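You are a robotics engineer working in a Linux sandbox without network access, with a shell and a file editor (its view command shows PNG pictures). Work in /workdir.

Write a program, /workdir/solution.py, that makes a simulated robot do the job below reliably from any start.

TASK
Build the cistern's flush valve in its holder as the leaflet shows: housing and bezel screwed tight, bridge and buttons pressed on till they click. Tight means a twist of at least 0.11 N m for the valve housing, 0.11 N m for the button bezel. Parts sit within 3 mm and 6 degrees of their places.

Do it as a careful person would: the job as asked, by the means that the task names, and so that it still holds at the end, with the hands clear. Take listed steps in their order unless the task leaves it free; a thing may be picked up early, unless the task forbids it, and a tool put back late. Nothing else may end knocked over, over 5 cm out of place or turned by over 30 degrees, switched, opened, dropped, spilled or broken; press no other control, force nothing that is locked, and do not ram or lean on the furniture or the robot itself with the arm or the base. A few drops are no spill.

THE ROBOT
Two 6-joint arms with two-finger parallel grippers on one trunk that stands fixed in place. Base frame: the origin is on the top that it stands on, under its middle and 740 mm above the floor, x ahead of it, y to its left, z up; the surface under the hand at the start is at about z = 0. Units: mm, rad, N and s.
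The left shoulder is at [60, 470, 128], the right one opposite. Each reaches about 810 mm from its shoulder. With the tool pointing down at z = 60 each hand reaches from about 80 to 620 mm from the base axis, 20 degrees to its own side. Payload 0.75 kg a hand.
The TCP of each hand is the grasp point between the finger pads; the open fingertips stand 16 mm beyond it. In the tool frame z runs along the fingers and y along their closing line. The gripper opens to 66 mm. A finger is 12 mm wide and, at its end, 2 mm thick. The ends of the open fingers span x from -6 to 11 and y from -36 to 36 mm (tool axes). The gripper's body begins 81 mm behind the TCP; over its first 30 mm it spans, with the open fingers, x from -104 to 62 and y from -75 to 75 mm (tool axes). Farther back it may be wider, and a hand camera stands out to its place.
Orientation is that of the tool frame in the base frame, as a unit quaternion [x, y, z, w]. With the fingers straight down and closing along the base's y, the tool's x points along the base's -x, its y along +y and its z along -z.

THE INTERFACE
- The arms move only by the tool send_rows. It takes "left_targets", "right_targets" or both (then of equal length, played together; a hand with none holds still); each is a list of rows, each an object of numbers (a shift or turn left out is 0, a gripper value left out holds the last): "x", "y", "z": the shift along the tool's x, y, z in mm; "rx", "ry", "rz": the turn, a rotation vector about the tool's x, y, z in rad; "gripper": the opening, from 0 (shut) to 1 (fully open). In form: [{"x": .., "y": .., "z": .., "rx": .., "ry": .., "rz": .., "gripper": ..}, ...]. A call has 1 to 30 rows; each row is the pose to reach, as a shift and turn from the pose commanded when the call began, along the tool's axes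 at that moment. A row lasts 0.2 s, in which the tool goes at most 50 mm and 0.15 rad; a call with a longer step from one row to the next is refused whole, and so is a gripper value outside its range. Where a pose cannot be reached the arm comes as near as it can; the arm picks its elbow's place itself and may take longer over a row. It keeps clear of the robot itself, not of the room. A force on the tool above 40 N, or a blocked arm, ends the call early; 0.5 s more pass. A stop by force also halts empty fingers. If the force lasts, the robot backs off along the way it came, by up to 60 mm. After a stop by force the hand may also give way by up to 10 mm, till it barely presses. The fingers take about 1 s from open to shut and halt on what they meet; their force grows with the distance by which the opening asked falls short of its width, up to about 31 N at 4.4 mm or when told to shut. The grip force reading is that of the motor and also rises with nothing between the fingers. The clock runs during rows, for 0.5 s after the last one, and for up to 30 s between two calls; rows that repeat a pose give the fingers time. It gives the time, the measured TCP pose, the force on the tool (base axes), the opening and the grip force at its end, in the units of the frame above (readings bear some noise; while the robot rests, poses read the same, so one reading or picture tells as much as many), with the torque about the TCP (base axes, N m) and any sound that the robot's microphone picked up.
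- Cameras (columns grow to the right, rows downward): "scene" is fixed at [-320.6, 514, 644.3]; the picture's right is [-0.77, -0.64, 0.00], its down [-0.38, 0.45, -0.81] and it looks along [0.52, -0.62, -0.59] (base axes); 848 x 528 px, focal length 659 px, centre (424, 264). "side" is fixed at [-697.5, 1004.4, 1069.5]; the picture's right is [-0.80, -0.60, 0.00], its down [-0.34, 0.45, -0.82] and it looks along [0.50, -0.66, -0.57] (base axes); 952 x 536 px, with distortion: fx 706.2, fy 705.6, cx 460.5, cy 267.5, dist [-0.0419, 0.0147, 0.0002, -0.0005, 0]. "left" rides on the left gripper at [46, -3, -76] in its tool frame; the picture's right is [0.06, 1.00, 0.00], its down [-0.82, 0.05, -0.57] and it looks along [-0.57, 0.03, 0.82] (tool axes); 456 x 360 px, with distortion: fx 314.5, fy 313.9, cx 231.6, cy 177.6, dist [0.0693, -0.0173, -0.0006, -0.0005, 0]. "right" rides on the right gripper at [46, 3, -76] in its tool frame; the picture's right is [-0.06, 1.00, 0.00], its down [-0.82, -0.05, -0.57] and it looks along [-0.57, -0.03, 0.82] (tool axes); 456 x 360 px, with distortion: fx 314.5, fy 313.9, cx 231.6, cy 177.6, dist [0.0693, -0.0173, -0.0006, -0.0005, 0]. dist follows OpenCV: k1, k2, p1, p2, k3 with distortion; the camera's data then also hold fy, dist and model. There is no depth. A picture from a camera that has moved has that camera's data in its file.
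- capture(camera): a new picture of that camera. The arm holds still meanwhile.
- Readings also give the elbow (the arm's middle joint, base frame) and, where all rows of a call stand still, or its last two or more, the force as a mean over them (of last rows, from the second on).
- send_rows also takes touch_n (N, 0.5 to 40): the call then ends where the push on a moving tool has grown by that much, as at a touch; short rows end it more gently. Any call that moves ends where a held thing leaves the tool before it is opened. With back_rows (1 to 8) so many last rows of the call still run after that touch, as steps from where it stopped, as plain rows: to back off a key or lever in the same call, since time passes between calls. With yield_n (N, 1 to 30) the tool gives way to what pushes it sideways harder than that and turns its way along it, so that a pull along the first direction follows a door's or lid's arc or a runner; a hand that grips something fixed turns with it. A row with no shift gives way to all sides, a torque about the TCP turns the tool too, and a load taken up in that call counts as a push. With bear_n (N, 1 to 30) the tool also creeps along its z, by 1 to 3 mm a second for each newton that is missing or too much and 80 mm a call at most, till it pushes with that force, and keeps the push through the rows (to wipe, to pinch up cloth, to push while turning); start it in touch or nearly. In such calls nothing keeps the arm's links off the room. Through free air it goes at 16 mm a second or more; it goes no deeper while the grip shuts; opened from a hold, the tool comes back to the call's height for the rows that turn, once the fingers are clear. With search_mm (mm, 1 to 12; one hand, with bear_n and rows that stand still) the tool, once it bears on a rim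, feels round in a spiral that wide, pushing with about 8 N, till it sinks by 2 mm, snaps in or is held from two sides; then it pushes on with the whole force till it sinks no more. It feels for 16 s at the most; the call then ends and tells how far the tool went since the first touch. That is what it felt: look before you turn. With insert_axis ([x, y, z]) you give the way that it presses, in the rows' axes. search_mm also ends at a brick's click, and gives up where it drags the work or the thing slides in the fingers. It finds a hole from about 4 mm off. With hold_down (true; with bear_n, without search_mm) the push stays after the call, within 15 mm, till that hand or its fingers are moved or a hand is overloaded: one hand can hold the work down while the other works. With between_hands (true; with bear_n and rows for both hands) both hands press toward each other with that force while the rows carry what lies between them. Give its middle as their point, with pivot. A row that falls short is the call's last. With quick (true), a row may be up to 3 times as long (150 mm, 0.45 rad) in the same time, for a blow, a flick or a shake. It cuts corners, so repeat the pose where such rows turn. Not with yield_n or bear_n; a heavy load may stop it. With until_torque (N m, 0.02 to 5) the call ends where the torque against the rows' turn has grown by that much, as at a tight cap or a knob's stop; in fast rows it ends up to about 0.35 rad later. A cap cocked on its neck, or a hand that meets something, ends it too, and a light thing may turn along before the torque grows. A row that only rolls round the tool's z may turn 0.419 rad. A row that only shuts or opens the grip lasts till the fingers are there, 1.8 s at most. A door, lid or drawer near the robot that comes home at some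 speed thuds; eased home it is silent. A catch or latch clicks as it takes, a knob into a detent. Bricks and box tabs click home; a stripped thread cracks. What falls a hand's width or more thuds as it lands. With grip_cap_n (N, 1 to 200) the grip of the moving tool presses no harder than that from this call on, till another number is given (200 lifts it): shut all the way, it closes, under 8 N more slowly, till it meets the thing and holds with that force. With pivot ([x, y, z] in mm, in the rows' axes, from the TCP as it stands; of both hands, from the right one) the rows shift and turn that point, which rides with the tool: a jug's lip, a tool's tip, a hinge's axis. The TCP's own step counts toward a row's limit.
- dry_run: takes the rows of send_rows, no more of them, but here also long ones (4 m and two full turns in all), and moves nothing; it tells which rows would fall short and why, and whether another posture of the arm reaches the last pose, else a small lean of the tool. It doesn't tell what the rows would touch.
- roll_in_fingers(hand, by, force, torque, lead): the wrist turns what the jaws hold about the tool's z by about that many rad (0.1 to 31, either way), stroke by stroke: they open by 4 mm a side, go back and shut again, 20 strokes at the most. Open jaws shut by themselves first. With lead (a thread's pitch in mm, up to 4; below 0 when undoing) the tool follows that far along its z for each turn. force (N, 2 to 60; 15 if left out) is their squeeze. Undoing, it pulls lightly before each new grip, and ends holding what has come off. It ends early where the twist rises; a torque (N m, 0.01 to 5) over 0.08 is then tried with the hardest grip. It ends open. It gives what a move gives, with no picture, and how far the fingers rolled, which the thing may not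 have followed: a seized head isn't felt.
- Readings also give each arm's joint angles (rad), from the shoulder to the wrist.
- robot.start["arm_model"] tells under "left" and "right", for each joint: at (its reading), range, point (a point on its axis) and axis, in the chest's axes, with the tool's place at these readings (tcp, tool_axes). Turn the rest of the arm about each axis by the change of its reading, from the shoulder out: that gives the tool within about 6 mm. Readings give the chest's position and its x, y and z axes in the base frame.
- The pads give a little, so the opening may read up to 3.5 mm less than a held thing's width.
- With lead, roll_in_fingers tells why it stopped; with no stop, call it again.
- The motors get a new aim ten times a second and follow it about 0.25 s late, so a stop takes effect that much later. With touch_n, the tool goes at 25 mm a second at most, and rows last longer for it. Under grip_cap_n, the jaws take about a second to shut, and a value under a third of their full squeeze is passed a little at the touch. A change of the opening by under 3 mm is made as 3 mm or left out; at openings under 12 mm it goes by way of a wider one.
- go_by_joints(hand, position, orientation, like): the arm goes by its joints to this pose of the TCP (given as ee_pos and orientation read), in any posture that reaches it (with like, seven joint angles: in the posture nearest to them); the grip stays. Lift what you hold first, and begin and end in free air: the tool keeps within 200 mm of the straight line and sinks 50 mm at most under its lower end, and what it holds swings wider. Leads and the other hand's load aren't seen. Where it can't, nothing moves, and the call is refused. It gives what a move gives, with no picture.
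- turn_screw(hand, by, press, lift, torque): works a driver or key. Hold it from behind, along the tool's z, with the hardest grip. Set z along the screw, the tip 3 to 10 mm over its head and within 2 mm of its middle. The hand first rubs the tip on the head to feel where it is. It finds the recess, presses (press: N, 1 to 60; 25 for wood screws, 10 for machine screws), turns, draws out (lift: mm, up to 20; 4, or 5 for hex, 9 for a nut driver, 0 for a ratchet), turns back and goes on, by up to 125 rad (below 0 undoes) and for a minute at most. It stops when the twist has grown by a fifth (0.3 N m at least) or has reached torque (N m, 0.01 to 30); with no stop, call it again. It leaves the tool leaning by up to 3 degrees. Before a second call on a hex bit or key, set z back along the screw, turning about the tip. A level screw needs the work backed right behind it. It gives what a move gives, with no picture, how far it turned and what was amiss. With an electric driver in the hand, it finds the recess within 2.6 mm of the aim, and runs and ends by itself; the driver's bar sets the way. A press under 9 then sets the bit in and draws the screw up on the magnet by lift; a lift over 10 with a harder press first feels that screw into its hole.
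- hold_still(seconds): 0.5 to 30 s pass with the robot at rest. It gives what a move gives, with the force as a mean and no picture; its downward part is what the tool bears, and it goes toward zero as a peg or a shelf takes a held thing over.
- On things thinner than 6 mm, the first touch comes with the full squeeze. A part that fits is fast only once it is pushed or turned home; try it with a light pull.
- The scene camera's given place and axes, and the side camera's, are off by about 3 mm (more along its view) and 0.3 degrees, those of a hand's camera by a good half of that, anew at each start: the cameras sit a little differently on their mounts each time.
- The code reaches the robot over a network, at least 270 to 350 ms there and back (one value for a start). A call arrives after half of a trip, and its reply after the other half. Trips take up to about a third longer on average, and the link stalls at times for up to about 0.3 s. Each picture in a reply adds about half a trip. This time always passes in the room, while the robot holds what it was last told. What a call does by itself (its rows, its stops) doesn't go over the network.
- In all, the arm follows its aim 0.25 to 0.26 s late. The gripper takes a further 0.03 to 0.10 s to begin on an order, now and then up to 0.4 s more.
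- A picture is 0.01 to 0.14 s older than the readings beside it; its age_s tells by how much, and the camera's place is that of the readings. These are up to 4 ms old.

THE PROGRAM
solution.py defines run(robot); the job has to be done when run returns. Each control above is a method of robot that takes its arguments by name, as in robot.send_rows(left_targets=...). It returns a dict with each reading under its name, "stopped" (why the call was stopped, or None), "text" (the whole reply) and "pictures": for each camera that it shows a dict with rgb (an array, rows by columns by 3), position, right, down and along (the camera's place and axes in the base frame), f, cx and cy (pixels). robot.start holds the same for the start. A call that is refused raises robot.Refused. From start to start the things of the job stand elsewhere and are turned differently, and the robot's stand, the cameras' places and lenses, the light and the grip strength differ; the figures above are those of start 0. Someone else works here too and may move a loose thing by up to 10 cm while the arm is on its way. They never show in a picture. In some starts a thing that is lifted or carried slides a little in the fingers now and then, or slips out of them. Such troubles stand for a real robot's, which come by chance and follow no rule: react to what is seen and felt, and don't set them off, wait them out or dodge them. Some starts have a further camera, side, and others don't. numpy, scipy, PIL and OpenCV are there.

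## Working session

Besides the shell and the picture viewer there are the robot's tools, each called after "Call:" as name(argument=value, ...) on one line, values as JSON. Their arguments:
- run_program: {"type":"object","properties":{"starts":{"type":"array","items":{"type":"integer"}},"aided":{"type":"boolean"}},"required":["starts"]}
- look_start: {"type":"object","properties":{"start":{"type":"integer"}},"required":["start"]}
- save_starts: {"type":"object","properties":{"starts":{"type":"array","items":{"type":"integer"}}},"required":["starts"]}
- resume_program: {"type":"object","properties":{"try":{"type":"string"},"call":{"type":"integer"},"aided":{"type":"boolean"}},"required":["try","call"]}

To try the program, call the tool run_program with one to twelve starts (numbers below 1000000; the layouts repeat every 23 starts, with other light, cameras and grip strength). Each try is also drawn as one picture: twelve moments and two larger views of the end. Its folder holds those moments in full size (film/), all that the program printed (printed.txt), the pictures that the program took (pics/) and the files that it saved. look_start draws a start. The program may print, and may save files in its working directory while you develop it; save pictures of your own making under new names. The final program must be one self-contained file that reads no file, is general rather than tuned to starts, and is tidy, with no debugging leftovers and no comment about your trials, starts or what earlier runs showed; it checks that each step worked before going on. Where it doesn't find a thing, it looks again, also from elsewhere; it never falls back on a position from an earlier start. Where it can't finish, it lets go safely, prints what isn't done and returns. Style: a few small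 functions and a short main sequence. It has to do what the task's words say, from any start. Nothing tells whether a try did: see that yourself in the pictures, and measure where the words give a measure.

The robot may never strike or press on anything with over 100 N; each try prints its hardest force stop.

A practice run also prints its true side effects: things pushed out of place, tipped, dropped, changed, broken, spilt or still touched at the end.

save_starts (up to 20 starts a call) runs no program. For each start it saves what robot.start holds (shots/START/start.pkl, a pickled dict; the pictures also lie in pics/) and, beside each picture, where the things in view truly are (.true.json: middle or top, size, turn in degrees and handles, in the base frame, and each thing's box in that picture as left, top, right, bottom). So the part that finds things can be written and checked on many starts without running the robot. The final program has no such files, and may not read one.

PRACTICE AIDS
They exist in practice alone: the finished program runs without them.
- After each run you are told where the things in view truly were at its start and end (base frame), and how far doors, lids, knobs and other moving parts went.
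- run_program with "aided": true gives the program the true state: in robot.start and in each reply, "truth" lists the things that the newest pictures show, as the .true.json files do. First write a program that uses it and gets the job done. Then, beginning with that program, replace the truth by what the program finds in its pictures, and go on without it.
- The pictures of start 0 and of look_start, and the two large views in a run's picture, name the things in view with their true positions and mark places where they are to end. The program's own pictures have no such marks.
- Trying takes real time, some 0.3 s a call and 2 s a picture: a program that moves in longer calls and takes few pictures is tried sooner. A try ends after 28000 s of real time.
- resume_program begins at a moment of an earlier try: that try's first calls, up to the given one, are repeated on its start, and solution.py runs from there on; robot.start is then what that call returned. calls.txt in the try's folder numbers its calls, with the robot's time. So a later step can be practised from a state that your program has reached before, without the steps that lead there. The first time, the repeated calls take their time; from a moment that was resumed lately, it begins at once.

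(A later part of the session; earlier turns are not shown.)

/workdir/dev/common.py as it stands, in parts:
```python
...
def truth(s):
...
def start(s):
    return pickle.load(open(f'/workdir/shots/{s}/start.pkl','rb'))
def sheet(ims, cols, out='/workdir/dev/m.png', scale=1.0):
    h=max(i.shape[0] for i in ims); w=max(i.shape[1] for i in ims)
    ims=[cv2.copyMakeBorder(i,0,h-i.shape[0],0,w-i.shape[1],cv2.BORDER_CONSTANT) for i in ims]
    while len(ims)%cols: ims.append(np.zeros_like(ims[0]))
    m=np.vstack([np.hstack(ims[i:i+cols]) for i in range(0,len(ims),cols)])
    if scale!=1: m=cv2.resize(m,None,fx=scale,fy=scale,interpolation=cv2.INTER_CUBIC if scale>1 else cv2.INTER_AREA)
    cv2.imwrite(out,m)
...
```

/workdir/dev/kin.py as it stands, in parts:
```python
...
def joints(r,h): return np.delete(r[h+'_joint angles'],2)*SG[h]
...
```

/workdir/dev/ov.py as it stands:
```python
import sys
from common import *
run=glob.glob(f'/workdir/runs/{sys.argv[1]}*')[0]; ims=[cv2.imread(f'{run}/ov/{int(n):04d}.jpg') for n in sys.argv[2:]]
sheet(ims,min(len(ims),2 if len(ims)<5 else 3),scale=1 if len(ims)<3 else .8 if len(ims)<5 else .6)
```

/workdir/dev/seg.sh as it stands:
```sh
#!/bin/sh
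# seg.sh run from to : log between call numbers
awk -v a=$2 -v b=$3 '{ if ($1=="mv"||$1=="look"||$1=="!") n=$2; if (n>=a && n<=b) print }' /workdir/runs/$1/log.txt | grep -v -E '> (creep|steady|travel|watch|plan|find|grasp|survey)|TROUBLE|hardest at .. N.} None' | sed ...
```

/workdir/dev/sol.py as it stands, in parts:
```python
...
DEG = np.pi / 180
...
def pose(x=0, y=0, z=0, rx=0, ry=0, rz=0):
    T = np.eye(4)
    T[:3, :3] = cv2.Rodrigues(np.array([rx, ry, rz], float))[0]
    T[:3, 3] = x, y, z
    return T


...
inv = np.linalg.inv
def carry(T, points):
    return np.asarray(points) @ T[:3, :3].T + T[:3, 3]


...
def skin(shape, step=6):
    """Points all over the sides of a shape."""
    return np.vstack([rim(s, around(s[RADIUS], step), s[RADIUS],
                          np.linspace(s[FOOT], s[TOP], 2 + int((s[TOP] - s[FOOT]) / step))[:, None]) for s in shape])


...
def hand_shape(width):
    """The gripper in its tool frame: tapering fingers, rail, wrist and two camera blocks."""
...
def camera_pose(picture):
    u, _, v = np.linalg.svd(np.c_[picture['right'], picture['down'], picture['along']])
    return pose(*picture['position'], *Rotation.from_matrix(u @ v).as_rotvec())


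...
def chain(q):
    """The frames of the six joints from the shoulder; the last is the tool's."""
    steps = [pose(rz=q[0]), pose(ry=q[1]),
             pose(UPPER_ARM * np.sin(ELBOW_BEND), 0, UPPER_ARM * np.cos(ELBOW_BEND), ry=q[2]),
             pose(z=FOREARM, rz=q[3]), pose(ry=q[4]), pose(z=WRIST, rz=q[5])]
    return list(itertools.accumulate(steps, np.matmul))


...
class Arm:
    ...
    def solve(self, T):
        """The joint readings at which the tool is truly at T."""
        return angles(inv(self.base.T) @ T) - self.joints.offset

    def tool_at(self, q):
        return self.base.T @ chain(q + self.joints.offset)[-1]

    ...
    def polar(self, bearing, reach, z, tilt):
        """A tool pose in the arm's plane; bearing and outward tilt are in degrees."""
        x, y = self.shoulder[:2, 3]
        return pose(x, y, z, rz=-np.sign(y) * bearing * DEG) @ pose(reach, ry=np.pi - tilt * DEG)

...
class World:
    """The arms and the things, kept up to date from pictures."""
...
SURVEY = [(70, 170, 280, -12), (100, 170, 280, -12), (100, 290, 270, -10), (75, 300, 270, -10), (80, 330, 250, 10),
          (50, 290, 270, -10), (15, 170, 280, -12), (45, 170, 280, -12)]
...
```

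View /workdir/dev/m.png

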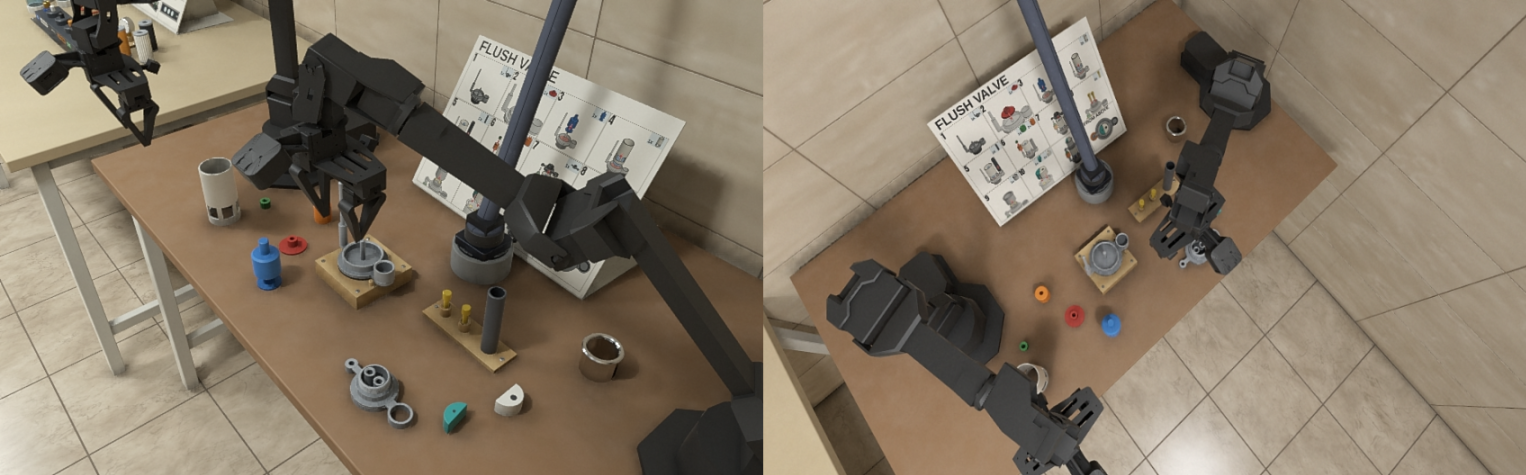

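```bash
cd /workdir/dev; python - <<'E'
import pickle,numpy as np,cv2
from sol import *
np.set_printoptions(precision=2,suppress=True)
S=pickle.load(open(f'../runs/028_start56/start.pkl','rb'))
p=S['pictures']['side']; H,W=p['rgb'].shape[:2]
for u,v in [(1337,163),(1173,0),(790,276),(1080,392)]:
    uu,vv=(u/.9-848)*W/848,v/.9*H/528
    K=np.array([[p['f'],0,p['cx']],[0,p['fy'],p['cy']],[0,0,1]])
    x,y=cv2.undistortPoints(np.array([[[uu,vv]]]),K,np.array(p['dist']))[0,0]
    C=camera_pose(p); r=C[:3,:3]@[x,y,1]; print(C[:3,3]-r*C[2,3]/r[2])
class R: start=S
w=World(R); a=w.arms[0]
M=pickle.load(open('../runs/028_start56/moves.pkl','rb'))
q=M[0][5]; print(q,[ (a.shoulder@F)[:3,3] for F in chain(q)[2:3]])
for v in SURVEY:
    q=a.solve(a.polar(*v)); print(v,q,(a.shoulder@chain(q)[2])[:3,3])
for m in M[:60]:
    if m[1]=='left' and m[7] is not None and m[8]=='travel': print(m[0],(a.shoulder@chain(m[5])[2])[:3,3],m[5]-m[7],m[6][:3])
print(S['left_elbow'],S['left_joint angles'],(a.shoulder@chain(a.joints.read)[2])[:3,3])
E
```

```text
[380.44 552.67   0.  ]
[-303.09  556.1     0.  ]
[-335.77 -744.45    0.  ]
[ 348.25 -326.95    0.  ]
[-1.11 -0.59  1.88  0.    1.84 -0.02] [array([  7.37, 575.12, 410.36])]
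(70, 170, 280, -12) [-1.22 -0.47  1.87  0.    1.96 -0.  ] [ 31.36 548.68 422.17]
(100, 170, 280, -12) [-1.75 -0.47  1.87 -0.    1.96 -0.  ] [ 74.54 552.46 422.17]
(100, 290, 270, -10) [-1.75 -0.11  1.57 -0.    1.86 -0.  ] [ 55.38 443.8  432.69]
(75, 300, 270, -10) [-1.31 -0.08  1.53 -0.    1.86 -0.  ] [ 69.51 434.52 431.64]
(80, 330, 250, 10) [-1.4  -0.21  1.74 -0.    1.44  0.  ] [ 59.24 474.34 433.82]
(50, 290, 270, -10) [-0.87 -0.11  1.57 -0.    1.86 -0.  ] [ 77.1  449.62 432.69]
(15, 170, 280, -12) [-0.26 -0.47  1.87 -0.    1.96 -0.  ] [-20.88 491.67 422.17]
(45, 170, 280, -12) [-0.79 -0.47  1.87 -0.    1.96 -0.  ] [  0.79 529.21 422.17]
3 [ 31.76 547.4  422.54] [ 0.    0.   -0.   -0.   -0.    0.01] [-0.24  0.79 -1.56]
5 [ 74.85 554.62 421.54] [ 0.   -0.01  0.    0.01 -0.   -0.  ] [ 0.03 -1.4   1.05]
7 [ 54.74 442.21 432.54] [-0.01  0.01 -0.01  0.    0.01 -0.  ] [ 0.13  0.94 -1.75]
9 [ 69.75 434.23 431.59] [ 0.    0.    0.   -0.01 -0.    0.01] [-0.2   1.31 -1.31]
11 [ 58.76 477.02 433.77] [ 0.   -0.01  0.    0.01 -0.   -0.  ] [-0.25 -2.16  1.12]
14 [ 30.34 552.31 421.07] [-0.   -0.01  0.01 -0.01 -0.01  0.  ] [ 0.24 -1.5   1.13]
16 [ 74.13 550.16 422.82] [ 0.    0.01 -0.01  0.    0.   -0.  ] [-0.19  0.66 -1.65]
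18 [ 55.82 446.4  432.91] [ 0.   -0.    0.01 -0.   -0.    0.  ] [-0.26  1.07 -1.63]
20 [ 69.59 433.76 431.54] [-0.    0.01 -0.01  0.    0.01  0.  ] [ 0.17  0.79 -1.71]
22 [ 58.64 477.64 433.75] [ 0.   -0.01  0.02 -0.   -0.01 -0.  ] [ 0.02 -1.82  1.21]
24 [ 78.3  448.21 432.52] [ 0.    0.01 -0.01 -0.01  0.01  0.  ] [ 0.29  0.91 -1.46]
26 [-24.91 491.96 421.01] [ 0.01 -0.01  0.01 -0.   -0.01  0.01] [ 0.11 -1.6   1.  ]
28 [  0.82 528.19 422.37] [ 0.01  0.01  0.    0.   -0.   -0.  ] [-0.07 -0.19 -1.05]
30 [ -0.78 530.17 421.65] [ 0. -0. -0.  0. -0.  0.] [-0.09 -1.29 -1.4 ]
35 [ 59.68 471.79 433.84] [-0.01  0.    0.01  0.02  0.   -0.02] [-0.18  0.79  1.08]
88 [ -3.12 532.1  420.75] [ 0.01 -0.01  0.01 -0.02 -0.    0.01] [ 0.17 -1.26 -1.87]
[168.9, 250.2, 310.9] [1.11, 0.733, 0.0, 0.393, 0.0, 2.033, 1.103] [168.82 250.92 311.6 ]
```

```bash
cd /workdir/dev; export OMP_NUM_THREADS=1; cat common.py | head -30; python - <<'E'
from common import *
for s in range(23):
    t=[t for t in truth(s).values() if t['name']=='leaflet']
    print(s,[(x['centre'],x['yaw']) for x in t][:1],end='; ')
print(t)
E
```

```text
import json, pickle, glob, os, numpy as np, cv2
def truth(s):
    T={}
    for f in sorted(glob.glob(f'/workdir/shots/{s}/pics/*.true.json')):
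        for t in json.load(open(f))['things']:
            n=t['name']
            if n=='push rod':
                n='rod %d %d'%tuple(t['centre'][:2])
            T[n]=t
    return T
def start(s):
    return pickle.load(open(f'/workdir/shots/{s}/start.pkl','rb'))
def sheet(ims, cols, out='/workdir/dev/m.png', scale=1.0):
    h=max(i.shape[0] for i in ims); w=max(i.shape[1] for i in ims)
    ims=[cv2.copyMakeBorder(i,0,h-i.shape[0],0,w-i.shape[1],cv2.BORDER_CONSTANT) for i in ims]
    while len(ims)%cols: ims.append(np.zeros_like(ims[0]))
    m=np.vstack([np.hstack(ims[i:i+cols]) for i in range(0,len(ims),cols)])
    if scale!=1: m=cv2.resize(m,None,fx=scale,fy=scale,interpolation=cv2.INTER_CUBIC if scale>1 else cv2.INTER_AREA)
    cv2.imwrite(out,m)
def plot(series,title='',w=300,h=220,line=True):
    im=np.full((h,w,3),255,np.uint8); X=np.hstack([s[0] for s in series]); Y=np.hstack([s[1] for s in series])
    x0,x1,y0,y1=X.min(),X.max()+1e-9,Y.min(),Y.max()+1e-9
    for (x,y),col in zip(series,[(200,0,0),(0,0,220),(0,150,0),(0,0,0),(200,0,200),(0,160,200)]*3):
        p=np.c_[10+(np.array(x)-x0)/(x1-x0)*(w-20),h-20-(np.array(y)-y0)/(y1-y0)*(h-40)].astype(np.int32)
        if line: cv2.polylines(im,[p],False,col,1,cv2.LINE_AA)
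        for q in p: cv2.circle(im,tuple(map(int,q)),2,col,-1)
    cv2.putText(im,title,(5,13),0,.42,(0,0,0)); cv2.putText(im,'x %.2f..%.2f y %.2f..%.2f'%(x0,x1,y0,y1),(5,h-4),0,.42,(0,0,0))
    return im
0 [([452.0, 127.0, 133.0], -74.0)]; 1 [([393.0, -124.0, 133.0], -102.0)]; 2 [([356.0, 2.0, 133.0], -93.0)]; 3 []; 4 [([381.0, -64.0, 133.0], -97.0)]; 5 [([466.0, 29.0, 133.0], -85.0)]; 6 []; 7 [([380.0, 4.0, 133.0], -101.0)]; 8 [([383.0, -73.0, 133.0], -80.0)]; 9 [([395.0, -58.0, 133.0], -101.0)]; 10 []; 11 [([473.0, 112.0, 133.0], -93.0)]; 12 [([362.0, 42.0, 133.0], -83.0)]; 13 [([386.0, -121.0, 133.0], -95.0)]; 14 [([429.0, 7.0, 133.0], -79.0)]; 15 [([435.0, -104.0, 133.0], -82.0)]; 16 [([390.0, 71.0, 133.0], -99.0)]; 17 [([444.0, 90.0, 133.0], -89.0)]; 18 [([390.0, 16.0, 133.0], -78.0)]; 19 [([388.0, 99.0, 133.0], -104.0)]; 20 []; 21 [([374.0, -22.0, 133.0], -80.0)]; 22 [([354.0, 130.0, 133.0], -82.0)]; [{'name': 'leaflet', 'centre': [354.0, 130.0, 133.0], 'size': [420.0, 193.0, 265.0], 'yaw': -82.0, 'tilt': 0, 'foot_top_z': [0.0, 265.0], 'box': [494, 9, 728, 291]}]
```

```bash
cd /workdir/dev; export OMP_NUM_THREADS=1; cat > t9.py <<'E'
"""least gap of the hand to the leaflet and of the elbow to the wall"""
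import sys
from common import *
from sol import *
for run in sorted(glob.glob(f'/workdir/runs/{sys.argv[1]}*')):
    s=int(run.split('start')[1]); T=list(truth(s%23).values()); L=[t for t in T if t['name']=='leaflet']; O=[t for t in T if t['name']=='valve outlet']
    hy=50*round(O[0]['centre'][1]/50) if O else -50; flip=s%23 in(3,6,10)
    M=pickle.load(open(run+'/moves.pkl','rb')); out=[]; wall=[]
    fs=sorted(glob.glob(run+'/state_*.pkl'),key=lambda f:int(f.split('_')[-1][:-4])); w=pickle.load(open(fs[-1],'rb'))[0]
    for n,side,q0,t0,ch,q1,t1,want,st in M:
        a=w.arms[side=='right']
        if (side=='left')==flip: wall.append((round(675-abs((a.shoulder@chain(q1)[2])[1,3]-hy)),n))
        if L:
            P=pose(*L[0]['centre'][:2],0,rz=(L[0]['yaw']+90)*DEG); H=skin(hand_shape(66),15); p=carry(inv(P)@a.tool_at(q1),H)
            g=np.maximum.reduce([(-96.5+.7*p[:,2]-p[:,0])*.82,abs(p[:,1])-210,p[:,2]-265]); i=g.argmin(); out.append((round(g[i]),n,st,H[i].round().tolist(),p[i].round().tolist()))
    print(s,'wall',min(wall),sorted(out)[:2])
E
python t9.py 028; python t9.py 027
```

```text
46 wall (80, 242) [(85, 290, 'creep', [-4.0, 37.0, 16.0], [-197.0, 230.0, 4.0]), (85, 292, 'grasp', [-4.0, 37.0, 16.0], [-197.0, 230.0, 3.0])]
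51 wall (80, 243) [(69, 46, 'creep', [-4.0, 37.0, 16.0], [-176.0, 46.0, 8.0]), (69, 48, 'grasp', [-4.0, 37.0, 16.0], [-177.0, 45.0, 7.0])]
52 wall (87, 245) []
53 wall (83, 250) [(-7, 450, 'creep', [-106.0, 22.0, -81.0], [1.0, -199.0, 128.0]), (-7, 452, 'grasp', [-106.0, 22.0, -81.0], [1.0, -199.0, 126.0])]
54 wall (74, 306) [(95, 45, 'creep', [-106.0, 22.0, -81.0], [-139.0, 237.0, 104.0]), (95, 47, 'grasp', [-106.0, 22.0, -81.0], [-139.0, 237.0, 104.0])]
56 wall (0, 1) []
58 wall (35, 450) [(-15, 302, 'creep', [-106.0, -7.0, -81.0], [-7.0, 193.0, 102.0]), (-15, 304, 'grasp', [-106.0, -7.0, -81.0], [-7.0, 194.0, 101.0])]
59 wall (82, 113) [(89, 47, 'grasp', [-4.0, 37.0, 16.0], [-201.0, 263.0, 6.0]), (90, 45, 'creep', [-4.0, 37.0, 16.0], [-201.0, 263.0, 7.0])]
60 wall (77, 116) [(111, 48, 'grasp', [-4.0, 37.0, 16.0], [-227.0, 152.0, 7.0]), (112, 46, 'creep', [-4.0, 37.0, 16.0], [-228.0, 152.0, 7.0])]
65 wall (79, 85) [(96, 31, 'travel', [-106.0, -22.0, -81.0], [18.0, -273.0, 330.0]), (96, 215, 'travel', [-106.0, -22.0, -81.0], [18.0, -272.0, 332.0])]
66 wall (79, 37) []
67 wall (38, 423) [(48, 245, 'grasp', [-4.0, 37.0, 16.0], [-141.0, 251.0, 19.0]), (49, 243, 'creep', [-4.0, 37.0, 16.0], [-142.0, 250.0, 21.0])]
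1 wall (82, 244) [(73, 49, 'grasp', [-4.0, 37.0, 16.0], [-181.0, 258.0, 7.0]), (74, 47, 'creep', [-4.0, 37.0, 16.0], [-181.0, 257.0, 8.0])]
2 wall (76, 240) [(29, 446, 'grasp', [-106.0, 7.0, -81.0], [-44.0, -234.0, 126.0]), (30, 444, 'creep', [-106.0, 7.0, -81.0], [-44.0, -234.0, 127.0])]
3 wall (75, 440) []
8 wall (52, 671) [(90, 553, 'creep', [-4.0, -37.0, 16.0], [-185.0, -176.0, 32.0]), (90, 555, 'grasp', [-4.0, -37.0, 16.0], [-185.0, -176.0, 31.0])]
```

```bash
cd /workdir/dev; export OMP_NUM_THREADS=1; grep -E 'float' ../runs/028_start59/log.txt | head -5 | sed -E 's/ +/ /g' | cut -c1-200; python ov.py 028_start59 16 12; sh seg.sh 028_start60 36 125 | grep -v -E '^[0-9]+. tip' | cut -c1-150
```

```text
> fit float #254 t=472
 TROUBLE in find the float is not to be seen
 TROUBLE in fit the float is not to be seen
Fitting the float: the float is not to be seen.
> recover float #288 t=536
 L36 r 
> fit seal #36 t=78
 chosen None ['left', (0, -60), (0, 30)]
 > take seal #36 t=78
 L39 l seal loose 0.77/1.0/2 [-150.3 12.6 0.4 0.0 0.0 90.4] true[-150 13] z[0 18] tilt 0 yaw 24 
 L43 l seal loose 0.76/0.9/0 [-150.3 12.6 0.4 0.0 0.0 90.4] true[-150 13] z[0 18] tilt 0 yaw 24 
 L47 l seal loose 0.70/0.9/1 [-150.3 12.6 0.4 0.0 0.1 90.4] true[-150 13] z[0 18] tilt 0 yaw 24 
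 > bring seal #48 t=101
49l [-147.3 15.3 51.5 -1.1 -0.8 0.4] F [0 -1 -9] M0.00 w16 
 L50 l seal held 0.51/0.7/1 [-146.3 16.3 49.9 -1.6 -1.0 0.4] grip[1.6 1.1 -1.0 0.5 -0.9] true[-146 15] z[51 70] tilt 1 yaw 22 
51l [-0.1 -0.8 96.2 0.2 0.1 0.1] F [0 1 -1] M-0.02 w15 
 > lower seal #51 t=109
 L52 l seal held 0.42/0.7/1 [0.6 -0.4 95.8 -0.1 -0.2 0.1] grip[2.1 1.5 -2.0 0.8 -1.2] true[1 -2] z[98 117] tilt 1 yaw 22 
 L53 r seal held 0.28/0.7/0 [0.6 -0.4 95.8 -0.1 -0.2 0.1] grip[2.1 1.5 -2.0 0.8 -1.2] true[1 -2] z[98 117] tilt 1 yaw 22 
54l [-0.2 -0.6 87.9 0.0 -0.1 -0.3] F [0 1 -1] M-0.03 w15 
 L55 l seal held 0.50/0.7/1 [-0.4 -0.8 89.2 0.3 0.3 -0.3] grip[1.5 1.1 -1.0 0.4 -0.8] true[0 -2] z[90 109] tilt 1 yaw 22 
 L56 r seal held 0.47/0.7/3 [-0.7 -1.0 90.1 -0.0 0.5 -0.3] grip[1.4 1.0 -0.4 0.1 -1.1] true[0 -2] z[90 109] tilt 1 yaw 22 
57l [-1.4 1.1 86.4 0.1 0.0 -0.2] F [0 1 1] M0.01 w15 
58l [-0.1 1.1 80.3 0.2 -0.0 0.2] F [0 1 1] M0.02 w16 
59l [-1.3 0.3 74.8 0.5 0.0 0.1] F [0 -1 -3] M-0.00 w15 
60l [1.1 -2.4 79.8 0.1 0.0 -0.3] F [0 -1 -5] M-0.00 w16 
61l [-0.8 -2.1 76.7 0.2 0.2 -0.2] F [0 1 -2] M0.04 w15 
62l [0.4 1.7 81.6 -0.1 -0.3 0.4] F [0 0 -6] M-0.04 w15 
63l [-0.0 0.9 81.1 0.0 -0.1 0.1] F [0 0 -2] M-0.03 w16 
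64l [-2.2 -0.7 74.7 0.2 0.3 -0.3] F [0 -1 -3] M-0.01 w16 
65l [0.4 -0.1 73.5 -0.4 0.0 -0.2] F [0 1 5] M-0.06 w16 
66l [1.5 -0.1 71.1 -0.7 -0.3 -0.0] F [-1 1 9] M-0.02 w16 
67l [1.5 -0.2 71.1 -0.8 -0.4 -0.1] F [0 1 15] M-0.05 w16 
68l [0.8 -0.1 63.8 -0.2 -0.2 -0.0] F [0 0 17] M-0.00 w16 
69l [-1.8 -0.7 53.4 1.1 0.1 0.2] F [0 -3 17] M0.01 w16 
70l [-2.1 -0.7 47.9 0.9 0.5 0.2] F [1 0 22] M0.00 w16 
71l [-4.0 -1.3 38.1 2.1 0.9 0.5] F [0 -3 23] M0.03 w15 
72l [-4.4 -1.6 34.6 2.4 1.0 0.4] F [0 -2 27] M0.01 w15 
 > let_go seal #72 t=139
73l [-4.4 -1.4 34.5 2.5 1.4 0.7] F [1 -2 2] M0.02 w15 
74l [-4.4 -1.5 34.5 2.7 1.5 0.7] F [0 -2 2] M-0.00 w15 
75l [-4.4 -1.5 34.5 2.7 1.5 0.7] F [0 0 1] M0.00 w15 
 > check seal #77 t=147
 L78 l seal set 0.79/0.6/1 [-0.5 -0.1 38.8 -0.2 -0.4 -0.0] true[0 -1] z[38 57] tilt 1 yaw 7 
 L79 r seal set 0.74/0.5/0 [-0.5 -0.1 38.9 -0.1 -0.4 0.0] true[0 -1] z[38 57] tilt 1 yaw 7 
> fit piston #79 t=147
 chosen None ['left', (0, 120), (0, 0)]
 > take piston #79 t=147
 L82 l piston loose 0.60/0.8/1 [-139.1 -143.2 0.5 0.1 0.0 90.9] true[-140 -142] z[0 88] tilt 0 yaw 25 
 L86 l piston loose 0.51/1.0/1 [-139.2 -143.2 0.6 0.2 0.0 90.9] true[-140 -142] z[0 88] tilt 0 yaw 25 
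 L90 l piston loose 0.49/0.9/1 [-139.2 -143.2 0.6 0.2 0.0 90.9] true[-140 -142] z[0 88] tilt 0 yaw 25 
 > bring piston #91 t=175
92l [-139.0 -143.7 44.5 0.6 -0.2 -149.6] F [0 -1 -9] M0.00 w14 
 L93 l piston held 0.57/0.7/1 [-138.2 -143.3 46.0 0.7 -0.3 -149.7] grip[-1.5 -0.3 2.7 -0.2 -0.0] true[-139 -143] z[45 134] tilt 1 yaw 24 
Fitting the piston: no free way for the left hand.
> recover piston #93 t=177
94l [-137.2 -143.4 46.0 0.6 -0.3 -149.7] F [0 1 -2] M-0.03 w14 
95l [-139.1 -142.1 72.1 1.2 -0.5 -149.3] F [0 -1 -8] M0.01 w14 
 > put_down piston #95 t=182
 > bring piston #95 t=182
96l [-139.2 -141.3 116.8 1.3 -0.5 -149.7] F [0 -1 -8] M0.03 w14 
 L97 l piston held 0.60/0.7/0 [-139.3 -141.5 117.2 1.1 -0.5 -149.7] grip[-1.6 -0.2 2.9 -0.2 0.1] true[-139 -141] z[115 205] tilt 1 yaw 24 
98l [-136.1 20.6 15.0 -0.0 0.6 -59.4] F [0 2 1] M-0.04 w14 
 > lower piston #98 t=192
 L99 l piston held 0.70/0.7/0 [-136.4 20.7 15.5 0.1 0.4 -59.5] grip[-1.9 -0.1 3.1 -0.1 0.3] true[-135 22] z[14 102] tilt 0 yaw 114 
 L100 r piston held 0.62/0.5/1 [-136.3 20.3 15.0 0.1 0.4 -59.5] grip[-1.9 -0.1 2.8 -0.1 0.4] true[-135 22] z[14 102] tilt 0 yaw 114 
101l [-135.8 21.9 8.4 0.6 0.3 -60.1] F [-1 1 1] M0.04 w14 
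 L102 l piston held 0.72/0.7/0 [-135.5 22.0 9.2 0.4 0.3 -60.2] grip[-1.9 -0.0 3.2 -0.0 0.3] true[-135 23] z[8 96] tilt 0 yaw 114 
 L103 r piston held 0.61/0.4/1 [-135.5 21.5 8.7 0.5 0.2 -60.2] grip[-1.9 -0.0 2.9 -0.0 0.3] true[-135 23] z[8 96] tilt 0 yaw 114 
104l [-135.0 24.1 4.5 0.7 0.1 -59.9] F [0 1 0] M0.04 w14 
105l [-135.6 22.4 1.3 0.5 0.3 -59.8] F [0 1 -3] M-0.02 w14 
106l [-132.5 23.1 4.2 0.0 -0.0 -59.9] F [0 0 -7] M0.02 w14 
107l [-133.6 21.9 0.6 -0.2 -0.1 -59.8] F [-1 3 9] M-0.01 w14 
 > let_go piston #107 t=203
108l [-133.7 21.9 0.6 -0.2 -0.1 -59.8] F [0 2 2] M-0.00 w14 
109l [-133.0 21.6 0.9 -0.4 0.1 -59.8] F [0 -1 -3] M0.02 w14 
> fit piston #116 t=218
 chosen None ['left', (0, 75), (0, 0)]
 > take piston #116 t=218
 L119 l piston loose 0.75/0.9/1 [-133.6 21.7 0.8 -0.0 -0.0 -59.9] true[-133 23] z[0 88] tilt 0 yaw 114 
 L123 l piston loose 0.74/1.0/1 [-133.5 21.7 1.1 -0.2 -0.1 -59.9] true[-133 23] z[0 88] tilt 0 yaw 114 
```

View /workdir/dev/m.png

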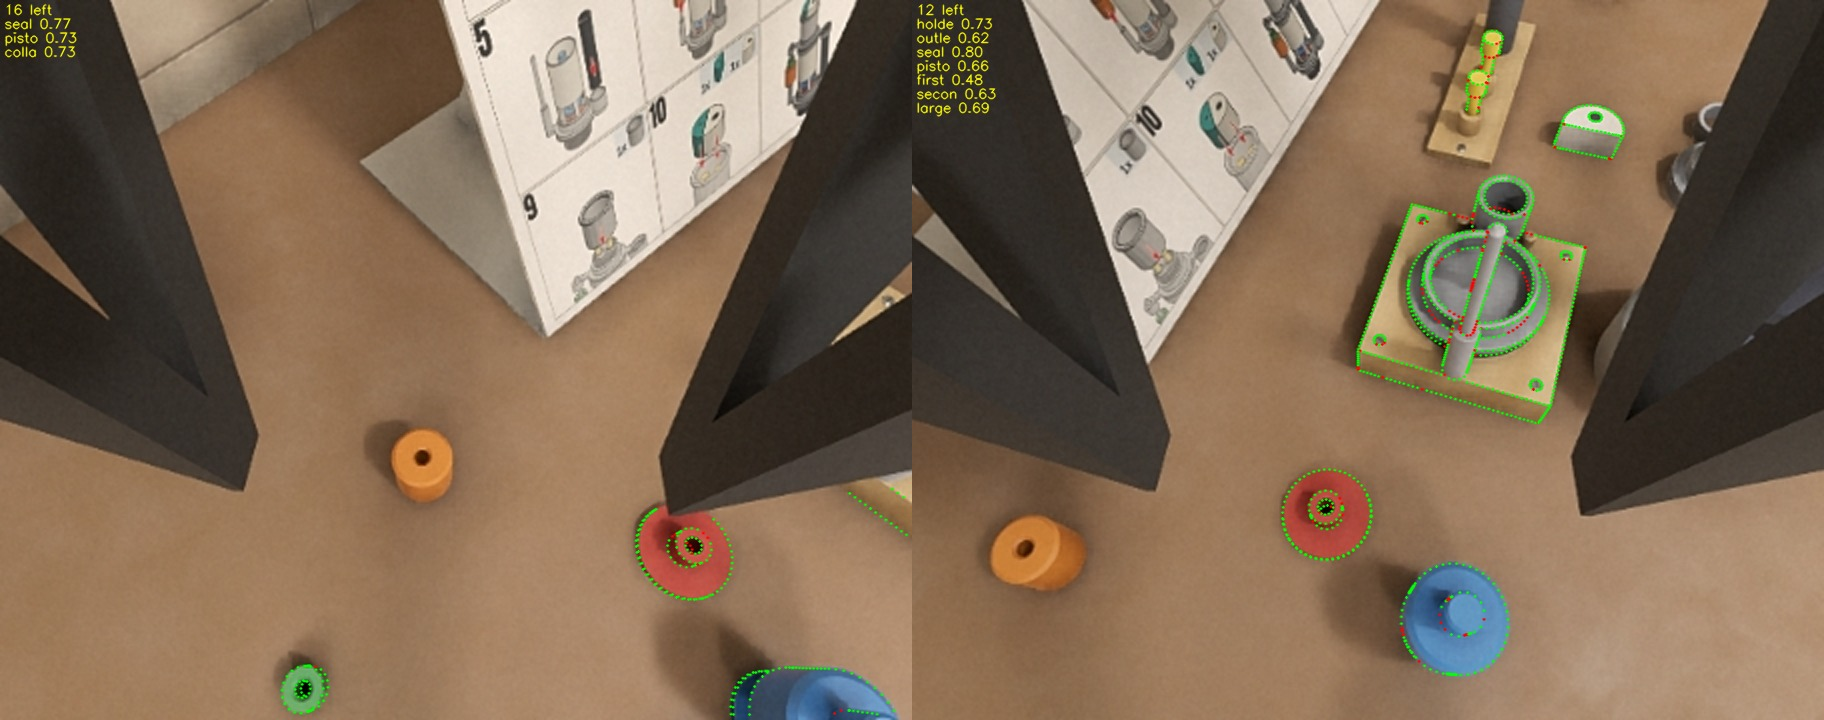

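```bash
cd /workdir/dev; export OMP_NUM_THREADS=1; sh seg.sh 028_start60 165 264 | cut -c1-130 | sed -E 's/ \{.until_torque.*//; s/\{.grip_cap.*//; s/housing //' | awk 'NR<=90'; python ov.py 028_start60 150 189 203 262
```

```text
 L165 l held - [-246.6 -54.7 51.5 -1.1 -0.7 0.4] grip[0.2 0.0 -0.3 0.0 0.0] true[-247 -58] z[51 162] tilt 1 yaw -29 
166l [0.3 1.2 157.4 1.0 0.4 0.4] F [0 1 -2] M0.01 w56 
 > lower #166 t=304
 L167 l held - [0.7 0.8 157.5 1.0 0.4 0.4] grip[0.2 0.0 -0.3 0.0 0.0] true[2 1] z[156 268] tilt 2 yaw -29 
 L168 r held 0.50/1.0/1 [-0.2 -0.3 157.5 0.5 0.9 0.3] grip[-0.7 -1.0 -0.3 -0.5 -0.5] true[2 1] z[156 268] tilt 2 yaw -29 
169l [-1.4 -0.2 148.4 0.8 0.2 -0.2] F [0 1 -3] M-0.00 w56 
 L170 l held - [-1.3 -0.3 148.6 0.7 0.2 -0.2] grip[-0.7 -1.0 -0.4 -0.5 -0.5] true[1 -0] z[147 259] tilt 1 yaw -29 
 L171 r held 0.50/0.9/0 [-1.7 -0.3 148.7 1.2 0.2 -0.2] grip[-1.1 -1.0 -0.3 -0.5 -0.0] true[1 -0] z[147 259] tilt 1 yaw -29
172l [-1.1 0.4 149.2 0.1 -0.2 -0.1] F [0 1 -2] M0.02 w56 
173l [0.6 0.6 151.5 -0.3 -0.1 0.4] F [0 -1 -4] M-0.00 w56 
174l [-0.4 -2.3 139.4 0.3 0.4 0.0] F [0 1 -1] M0.02 w56 
175l [-1.2 0.7 132.4 0.1 -0.0 0.1] F [0 0 -2] M0.05 w56 
176l [1.8 1.5 129.4 -0.3 -0.1 0.1] F [0 1 -1] M-0.02 w56 
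177l [0.5 -1.1 120.3 0.1 0.3 -0.1] F [0 1 -1] M0.02 w56 
178l [-0.9 0.1 112.4 0.4 -0.1 -0.2] F [0 1 -2] M0.01 w56 
179l [0.1 0.1 105.5 -0.5 -0.1 -0.0] F [0 1 -1] M-0.02 w56 
180l [-0.4 -0.9 102.0 -0.3 0.0 -0.0] F [0 1 0] M0.01 w56 
181l [-0.1 0.4 96.5 0.0 -0.1 -0.1] F [0 2 1] M0.03 w56 
182l [-0.0 -1.5 88.3 0.2 0.2 -0.0] F [0 2 -1] M-0.00 w56 
183l [-0.3 0.6 77.1 0.3 -0.0 0.1] F [0 1 -1] M-0.02 w56 
184l [-0.0 -0.4 71.9 0.2 -0.0 -0.5] F [0 1 -1] M-0.01 w56 
185l [0.3 0.1 63.7 -0.1 0.1 -0.2] F [-1 1 -1] M0.01 w56 
186l [0.4 0.2 56.6 -0.1 0.1 -0.0] F [0 1 -1] M-0.00 w56 
187l [0.0 -1.0 52.1 -0.1 -0.3 -0.1] F [0 2 -0] M-0.08 w56 
188l [1.1 -0.1 45.6 -0.2 -0.3 -0.3] F [-1 1 1] M-0.03 w56 
189l [1.5 -0.2 45.0 -0.3 -0.2 -0.0] F [-1 5 6] M-0.01 w56 
 > let_go #189 t=336
190l [1.5 -0.3 44.9 -0.4 0.0 0.0] F [-1 3 -1] M0.01 w56 
191l [1.6 -0.1 44.9 -0.4 0.0 -0.1] F [0 2 -1] M0.03 w56 
192l tip[2.7 -0.5 92.7] F [0 -2 -3] M-0.02 w66 
193l tip[2.6 0.2 130.3] F [1 -3 -7] M0.04 w66 
 > check #193 t=343
 L194 l set - [0.0 0.0 44.3 0.0 0.0 0.0] true[0 1] z[44 154] tilt 0 yaw -29 
 L195 r set 0.58/0.8/1 [0.2 0.3 44.3 -0.6 -0.1 -0.0] true[0 1] z[44 154] tilt 0 yaw -29 | low pisto:0.32 
 > screw #195 t=343
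196l tip[-1.2 0.4 119.9] F [1 -1 1] M-0.03 w66 
197l tip[-0.9 -0.9 119.8] F [0 1 -1] M-0.02 w66 
198l tip[-0.2 -3.5 106.2] F [0 1 -2] M-0.01 w66 
199l tip[-0.9 -3.5 96.6] F [0 1 -1] M0.00 w66 
200l tip[-1.0 -3.1 94.7] F [0 1 -3] M0.04 w66 
201l tip[-1.0 -2.9 94.7] F [0 1 -5] M0.00 w55 
202l tip[-2.1 4.1 98.8] F [1 0 -4] M-0.02 w55
203l tip[-2.1 3.4 98.7] F [0 2 -3] M0.02 w66 
 L204 r set 0.42/0.7/4 [-0.5 0.3 47.0 -1.4 0.4 0.0] true[0 0] z[43 157] tilt 3 yaw -124 | low pisto:0.23 
205l tip[1.1 -1.6 94.9] F [0 1 -3] M-0.06 w66 
206l tip[1.1 -1.6 98.4] F [1 -1 2] M-0.00 w66 
207l tip[1.5 -1.6 96.6] F [0 1 -2] M0.01 w66 
208l tip[1.6 -2.0 97.6] F [0 -1 2] M-0.01 w66 
209l tip[1.2 -3.2 90.9] F [1 1 -2] M0.01 w66 
210l tip[0.3 -3.7 91.3] F [1 1 -4] M-0.00 w56 
211l tip[1.3 -1.2 95.8] F [0 1 -6] M0.02 w56
212l tip[2.4 -1.6 97.1] F [0 1 -3] M0.01 w66 
 L213 r set 0.55/0.7/3 [-0.2 0.1 43.4 -1.3 0.0 0.0] true[0 1] z[43 153] tilt 0 yaw -144 | low pisto:0.16 
214l tip[1.2 -4.3 98.1] F [0 0 -4] M-0.07 w66 
215l tip[1.7 -3.1 100.5] F [0 -1 0] M0.00 w66 
216l tip[1.4 -1.1 100.7] F [0 -1 1] M-0.04 w66 
217l tip[1.4 -2.6 95.8] F [0 1 -1] M-0.04 w66 
218l tip[-0.3 -1.9 88.4] F [0 0 -5] M-0.01 w66 
219l tip[-0.3 -1.9 88.4] F [0 1 -2] M-0.01 w56 
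220l tip[-1.2 3.6 89.4] F [0 1 -5] M0.06 w56
221l tip[-1.0 2.8 89.2] F [0 1 -5] M0.02 w66 
 L222 r set 0.53/0.7/0 [-0.1 -0.0 43.0 -1.3 -0.0 0.0] true[0 -1] z[43 153] tilt 0 yaw 177 | low pisto:0.28 
223l tip[-0.3 -1.6 89.5] F [0 -1 -6] M-0.01 w66 
224l tip[-0.2 -1.7 89.4] F [0 2 -2] M-0.03 w56 
225l tip[-0.3 2.2 89.4] F [1 1 -3] M0.05 w56
226l tip[-1.1 1.9 89.8] F [0 1 -3] M0.06 w66 
 L227 r set 0.51/0.7/1 [-0.0 -0.1 42.2 -1.3 -0.1 0.0] true[1 -0] z[42 152] tilt 0 yaw 78 
228l tip[-0.4 -1.8 92.8] F [0 0 -5] M-0.03 w66 
229l tip[-0.0 -1.8 95.5] F [0 0 -2] M-0.03 w57 
230l tip[-0.2 1.8 95.0] F [1 -1 -0] M0.05 w57
231l tip[-0.2 1.4 95.0] F [0 0 -4] M0.04 w66 
 L232 r set 0.56/0.7/1 [0.1 -0.2 41.4 -1.3 -0.1 0.0] true[0 -1] z[41 151] tilt 0 yaw -21 | low pisto:0.20 
233l tip[0.4 -2.7 97.6] F [0 -1 -2] M0.02 w66 
234l tip[0.9 -2.6 97.6] F [0 2 -2] M-0.03 w66 
235l tip[0.3 -1.8 90.1] F [0 0 1] M0.02 w66 
236l tip[0.6 -1.0 89.3] F [0 2 5] M-0.01 w55 
237l tip[0.7 3.1 89.1] F [0 0 0] M0.06 w55
238l tip[0.5 3.7 87.6] F [0 1 -1] M-0.01 w66 
 L239 r set 0.56/0.7/1 [0.3 -0.1 40.5 -1.3 -0.1 0.0] true[1 -0] z[40 150] tilt 0 yaw -120 | low pisto:0.33 
240l tip[-0.5 -1.0 87.9] F [0 -1 -0] M-0.06 w66 
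241l tip[-0.3 -1.5 88.3] F [0 -2 6] M0.01 w56 
242l tip[0.4 3.8 88.0] F [1 -1 0] M0.04 w56
243l tip[0.3 4.2 88.1] F [0 -1 -2] M0.01 w66 
 L244 r set 0.56/0.7/1 [0.4 -0.1 39.7 -1.2 -0.1 0.0] true[0 0] z[40 150] tilt 0 yaw 143 | low float:0.29 
245l tip[-0.3 -0.9 88.1] F [0 0 -3] M-0.00 w66 
246l tip[-0.1 -1.5 88.1] F [0 -1 0] M0.00 w56 
247l tip[0.1 2.4 87.7] F [0 1 4] M0.05 w56
248l tip[-0.0 2.7 87.4] F [0 -1 -1] M-0.04 w66 
 L249 r set 0.61/0.7/0 [0.4 -0.2 39.1 -1.3 -0.1 0.0] true[0 0] z[39 149] tilt 0 yaw 44 | low pisto:0.23 float:0.32 
250l tip[-0.3 -1.2 87.7] F [0 0 -0] M-0.01 w66 [ WARN:0@0.015] global loadsave.cpp:275 findDecoder imread_('/workdir/runs/028_start60/ov/0189.jpg'): can't open/read file: check file path/integrity
[ WARN:0@0.016] global loadsave.cpp:275 findDecoder imread_('/workdir/runs/028_start60/ov/0203.jpg'): can't open/read file: check file path/integrity
Traceback (most recent call last):
  File "/workdir/dev/ov.py", line 4, in <module>
    sheet(ims,min(len(ims),2 if len(ims)<5 else 3),scale=1 if len(ims)<3 else .8 if len(ims)<5 else .6)
    ~~~~~^^^^^^^^^^^^^^^^^^^^^^^^^^^^^^^^^^^^^^^^^^^^^^^^^^^^^^^^^^^^^^^^^^^^^^^^^^^^^^^^^^^^^^^^^^^^^^
  File "/workdir/dev/common.py", line 14, in sheet
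    h=max(i.shape[0] for i in ims); w=max(i.shape[1] for i in ims)
  File "/workdir/dev/common.py", line 14, in <genexpr>
    h=max(i.shape[0] for i in ims); w=max(i.shape[1] for i in ims)
          ^^^^^^^
AttributeError: 'NoneType' object has no attribute 'shape'
```

```bash
cd /workdir/dev; export OMP_NUM_THREADS=1; sh seg.sh 028_start60 251 264 | cut -c1-150 | sed -E 's/ \{.until_torque.*//; s/\{.grip_cap.*//; s/housing //' | awk 'NR<=90'; python ov.py 028_start60 204 249 263 301;  sh seg.sh 028_start60 285 302 | cut -c1-150; grep -E 'heard' ../runs/028_start60/log.txt
```

```text
251l tip[-0.6 -1.5 88.8] F [0 0 1] M-0.02 w56 
 ! 252 send_rows {} stopped in row 11 (left hand): the torque grew by the amount asked; the commanded pose is now the measured one
252l tip[-1.4 2.2 89.0] F [0 0 -3] M0.01 w56
253l tip[-1.6 2.0 89.0] F [0 -2 3] M0.05 w56 
254l tip[-1.6 2.5 89.0] F [0 1 -3] M0.20 w56 
255l tip[-1.6 2.8 89.0] F [0 0 1] M0.25 w56 
256l tip[-1.5 3.0 89.0] F [0 1 -3] M0.28 w56 
257l tip[-1.5 3.0 89.0] F [0 -2 2] M0.17 w56 
258l tip[-1.6 3.0 88.9] F [0 1 -3] M0.11 w56 
259l tip[-1.5 2.8 88.9] F [-1 0 -5] M0.07 w66 
 L260 r set 0.59/0.8/0 [0.5 -0.1 38.5 -1.3 -0.2 -0.0] true[1 -0] z[38 148] tilt 0 yaw -28 | low pisto:0.23 
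261l tip[0.1 3.4 138.5] F [0 -1 -0] M-0.04 w66 
 > check #261 t=482
 L262 l set 0.75/0.5/3 [0.6 -0.2 38.9 -0.5 -0.2 0.0] true[1 -0] z[38 148] tilt 0 yaw -28 
 L263 r set 0.61/0.8/0 [0.6 -0.2 38.9 -0.5 -0.2 0.0] true[1 -0] z[38 148] tilt 0 yaw -28 | low pisto:0.27 float:0.29 
> fit tube #263 t=482
 chosen None ['right', (0, 60), (0, 180)]
 > take tube #263 t=482
264l tip[-60.5 421.5 151.8] F [0 3 0] M-0.04 w66 
285r [53.6 0.7 60.8 -0.1 -0.1 0.2] F [0 -1 1] M-0.02 w24 
286r [52.5 -1.8 54.4 0.2 0.4 -0.2] F [0 -1 0] M0.05 w24 
287r [54.9 -0.1 47.4 0.1 0.1 -0.1] F [0 -1 0] M-0.02 w24 
288r [54.5 -0.7 40.5 0.0 -0.2 0.2] F [0 -2 -0] M-0.06 w24 
289r [52.7 -1.3 33.2 0.1 0.1 0.2] F [0 -1 1] M0.01 w24 
 > let_go tube #289 t=527
290r [52.8 -1.3 32.9 0.1 0.1 0.2] F [0 0 -1] M0.01 w24 
291r tip[-0.6 -1.2 86.4] F [0 -1 -1] M0.08 w36 
292r tip[0.2 -0.8 131.5] F [0 1 -9] M-0.03 w37 
 > check tube #292 t=533
 L293 l tube set 0.00/0.4/4 [54.0 0.0 38.0 -0.0 0.0 0.0] true[-90 85] z[-4 30] tilt 90 yaw -131 | low outle:0.24 
 L294 r tube set 0.12/0.8/3 [54.0 0.0 38.0 0.0 0.0 0.0] true[-90 85] z[-4 30] tilt 90 yaw -131 | low outle:0.30 
 L295 l tube set - [54.0 0.0 38.0 0.0 0.0 0.0] true[-90 85] z[-4 30] tilt 90 yaw -131 | low outle:0.27 
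 L296 r tube set 0.13/0.8/3 [54.0 -0.0 38.0 -0.0 -0.0 0.0] true[-90 85] z[-4 30] tilt 90 yaw -131 | low outle:0.31 
Fitting the tube: the tube is not seen in its place.
> recover tube #296 t=533
297l tip[-233.1 -33.4 118.6] F [1 -1 -2] M0.00 w66 
298l tip[-233.1 -33.4 118.6] F [0 -1 -1] M-0.05 w66 
299l tip[-231.6 -32.3 151.0] F [1 -4 -5] M0.03 w66 
300r tip[-0.9 -1.1 132.3] F [0 0 -6] M0.01 w37 
301r tip[-0.9 -1.1 132.3] F [0 0 -5] M-0.00 w49 
302r tip[-1.0 -1.0 159.7] F [0 2 -7] M0.03 w49 
> fit tube #302 t=548[ WARN:0@0.029] global loadsave.cpp:275 findDecoder imread_('/workdir/runs/028_start60/ov/0301.jpg'): can't open/read file: check file path/integrity
Traceback (most recent call last):
  File "/workdir/dev/ov.py", line 4, in <module>
    sheet(ims,min(len(ims),2 if len(ims)<5 else 3),scale=1 if len(ims)<3 else .8 if len(ims)<5 else .6)
    ~~~~~^^^^^^^^^^^^^^^^^^^^^^^^^^^^^^^^^^^^^^^^^^^^^^^^^^^^^^^^^^^^^^^^^^^^^^^^^^^^^^^^^^^^^^^^^^^^^^
  File "/workdir/dev/common.py", line 14, in sheet
    h=max(i.shape[0] for i in ims); w=max(i.shape[1] for i in ims)
  File "/workdir/dev/common.py", line 14, in <genexpr>
    h=max(i.shape[0] for i in ims); w=max(i.shape[1] for i in ims)
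          ^^^^^^^
AttributeError: 'NoneType' object has no attribute 'shape'
```

View /workdir/dev/m.png

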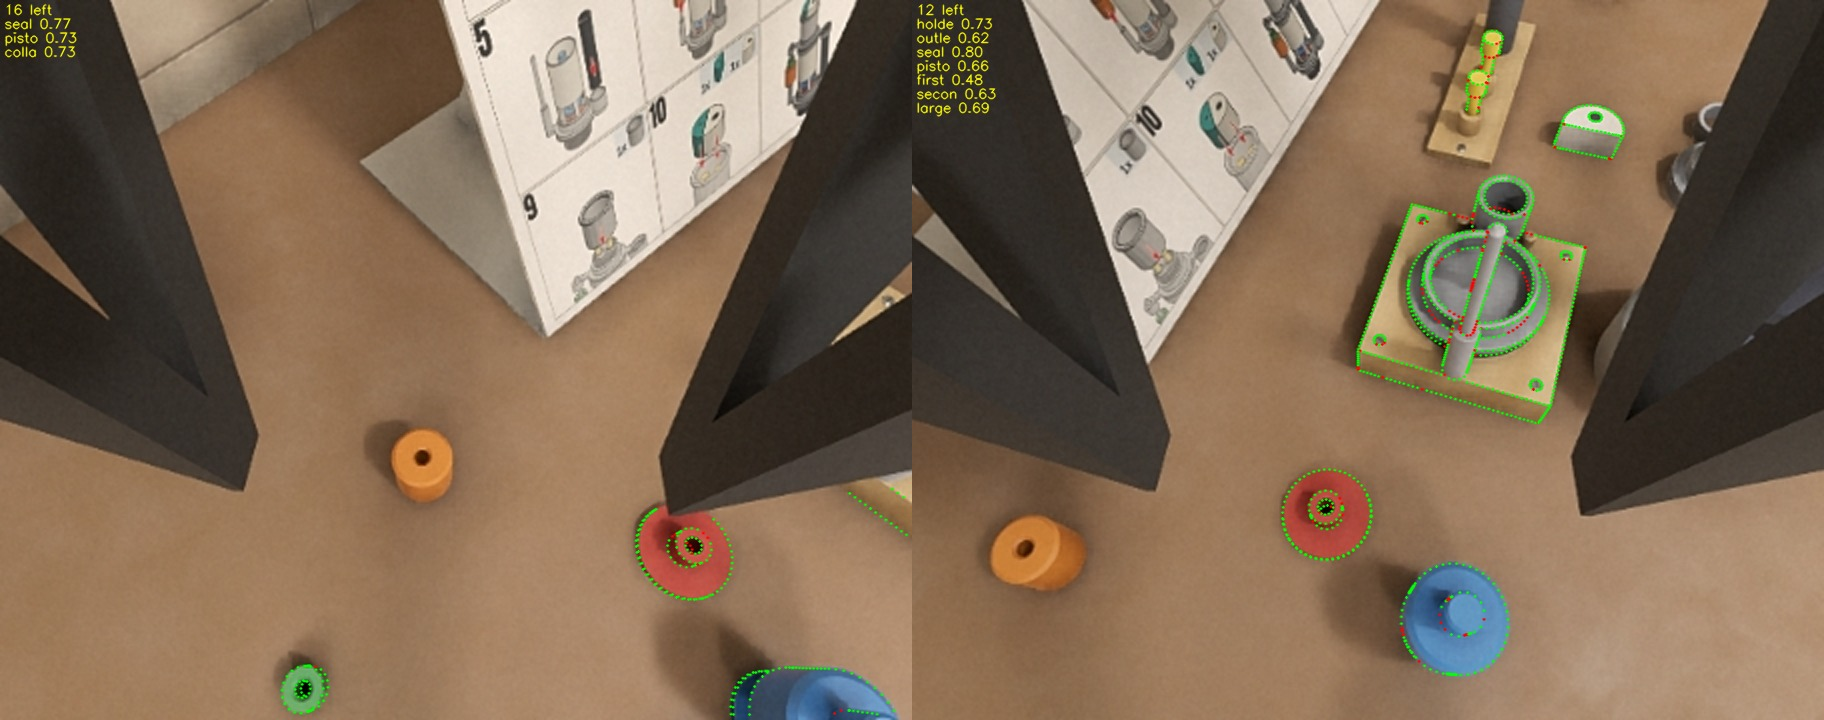

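```bash
cd /workdir/dev; cat > ov.py <<'E'
import sys
from common import *
run=glob.glob(f'/workdir/runs/{sys.argv[1]}*')[0]; have=[int(f[:4]) for f in os.listdir(run+'/ov')]
ims=[cv2.imread(f'{run}/ov/{min(have,key=lambda h:abs(h-int(n))):04d}.jpg') for n in sys.argv[2:]]
sheet(ims,min(len(ims),2 if len(ims) in(2,4) else 3),scale=.75 if len(ims)<3 else .6 if len(ims)==4 else .5)
E
python ov.py 028_start60 195 204 213 222
```

```text
(no output)
```

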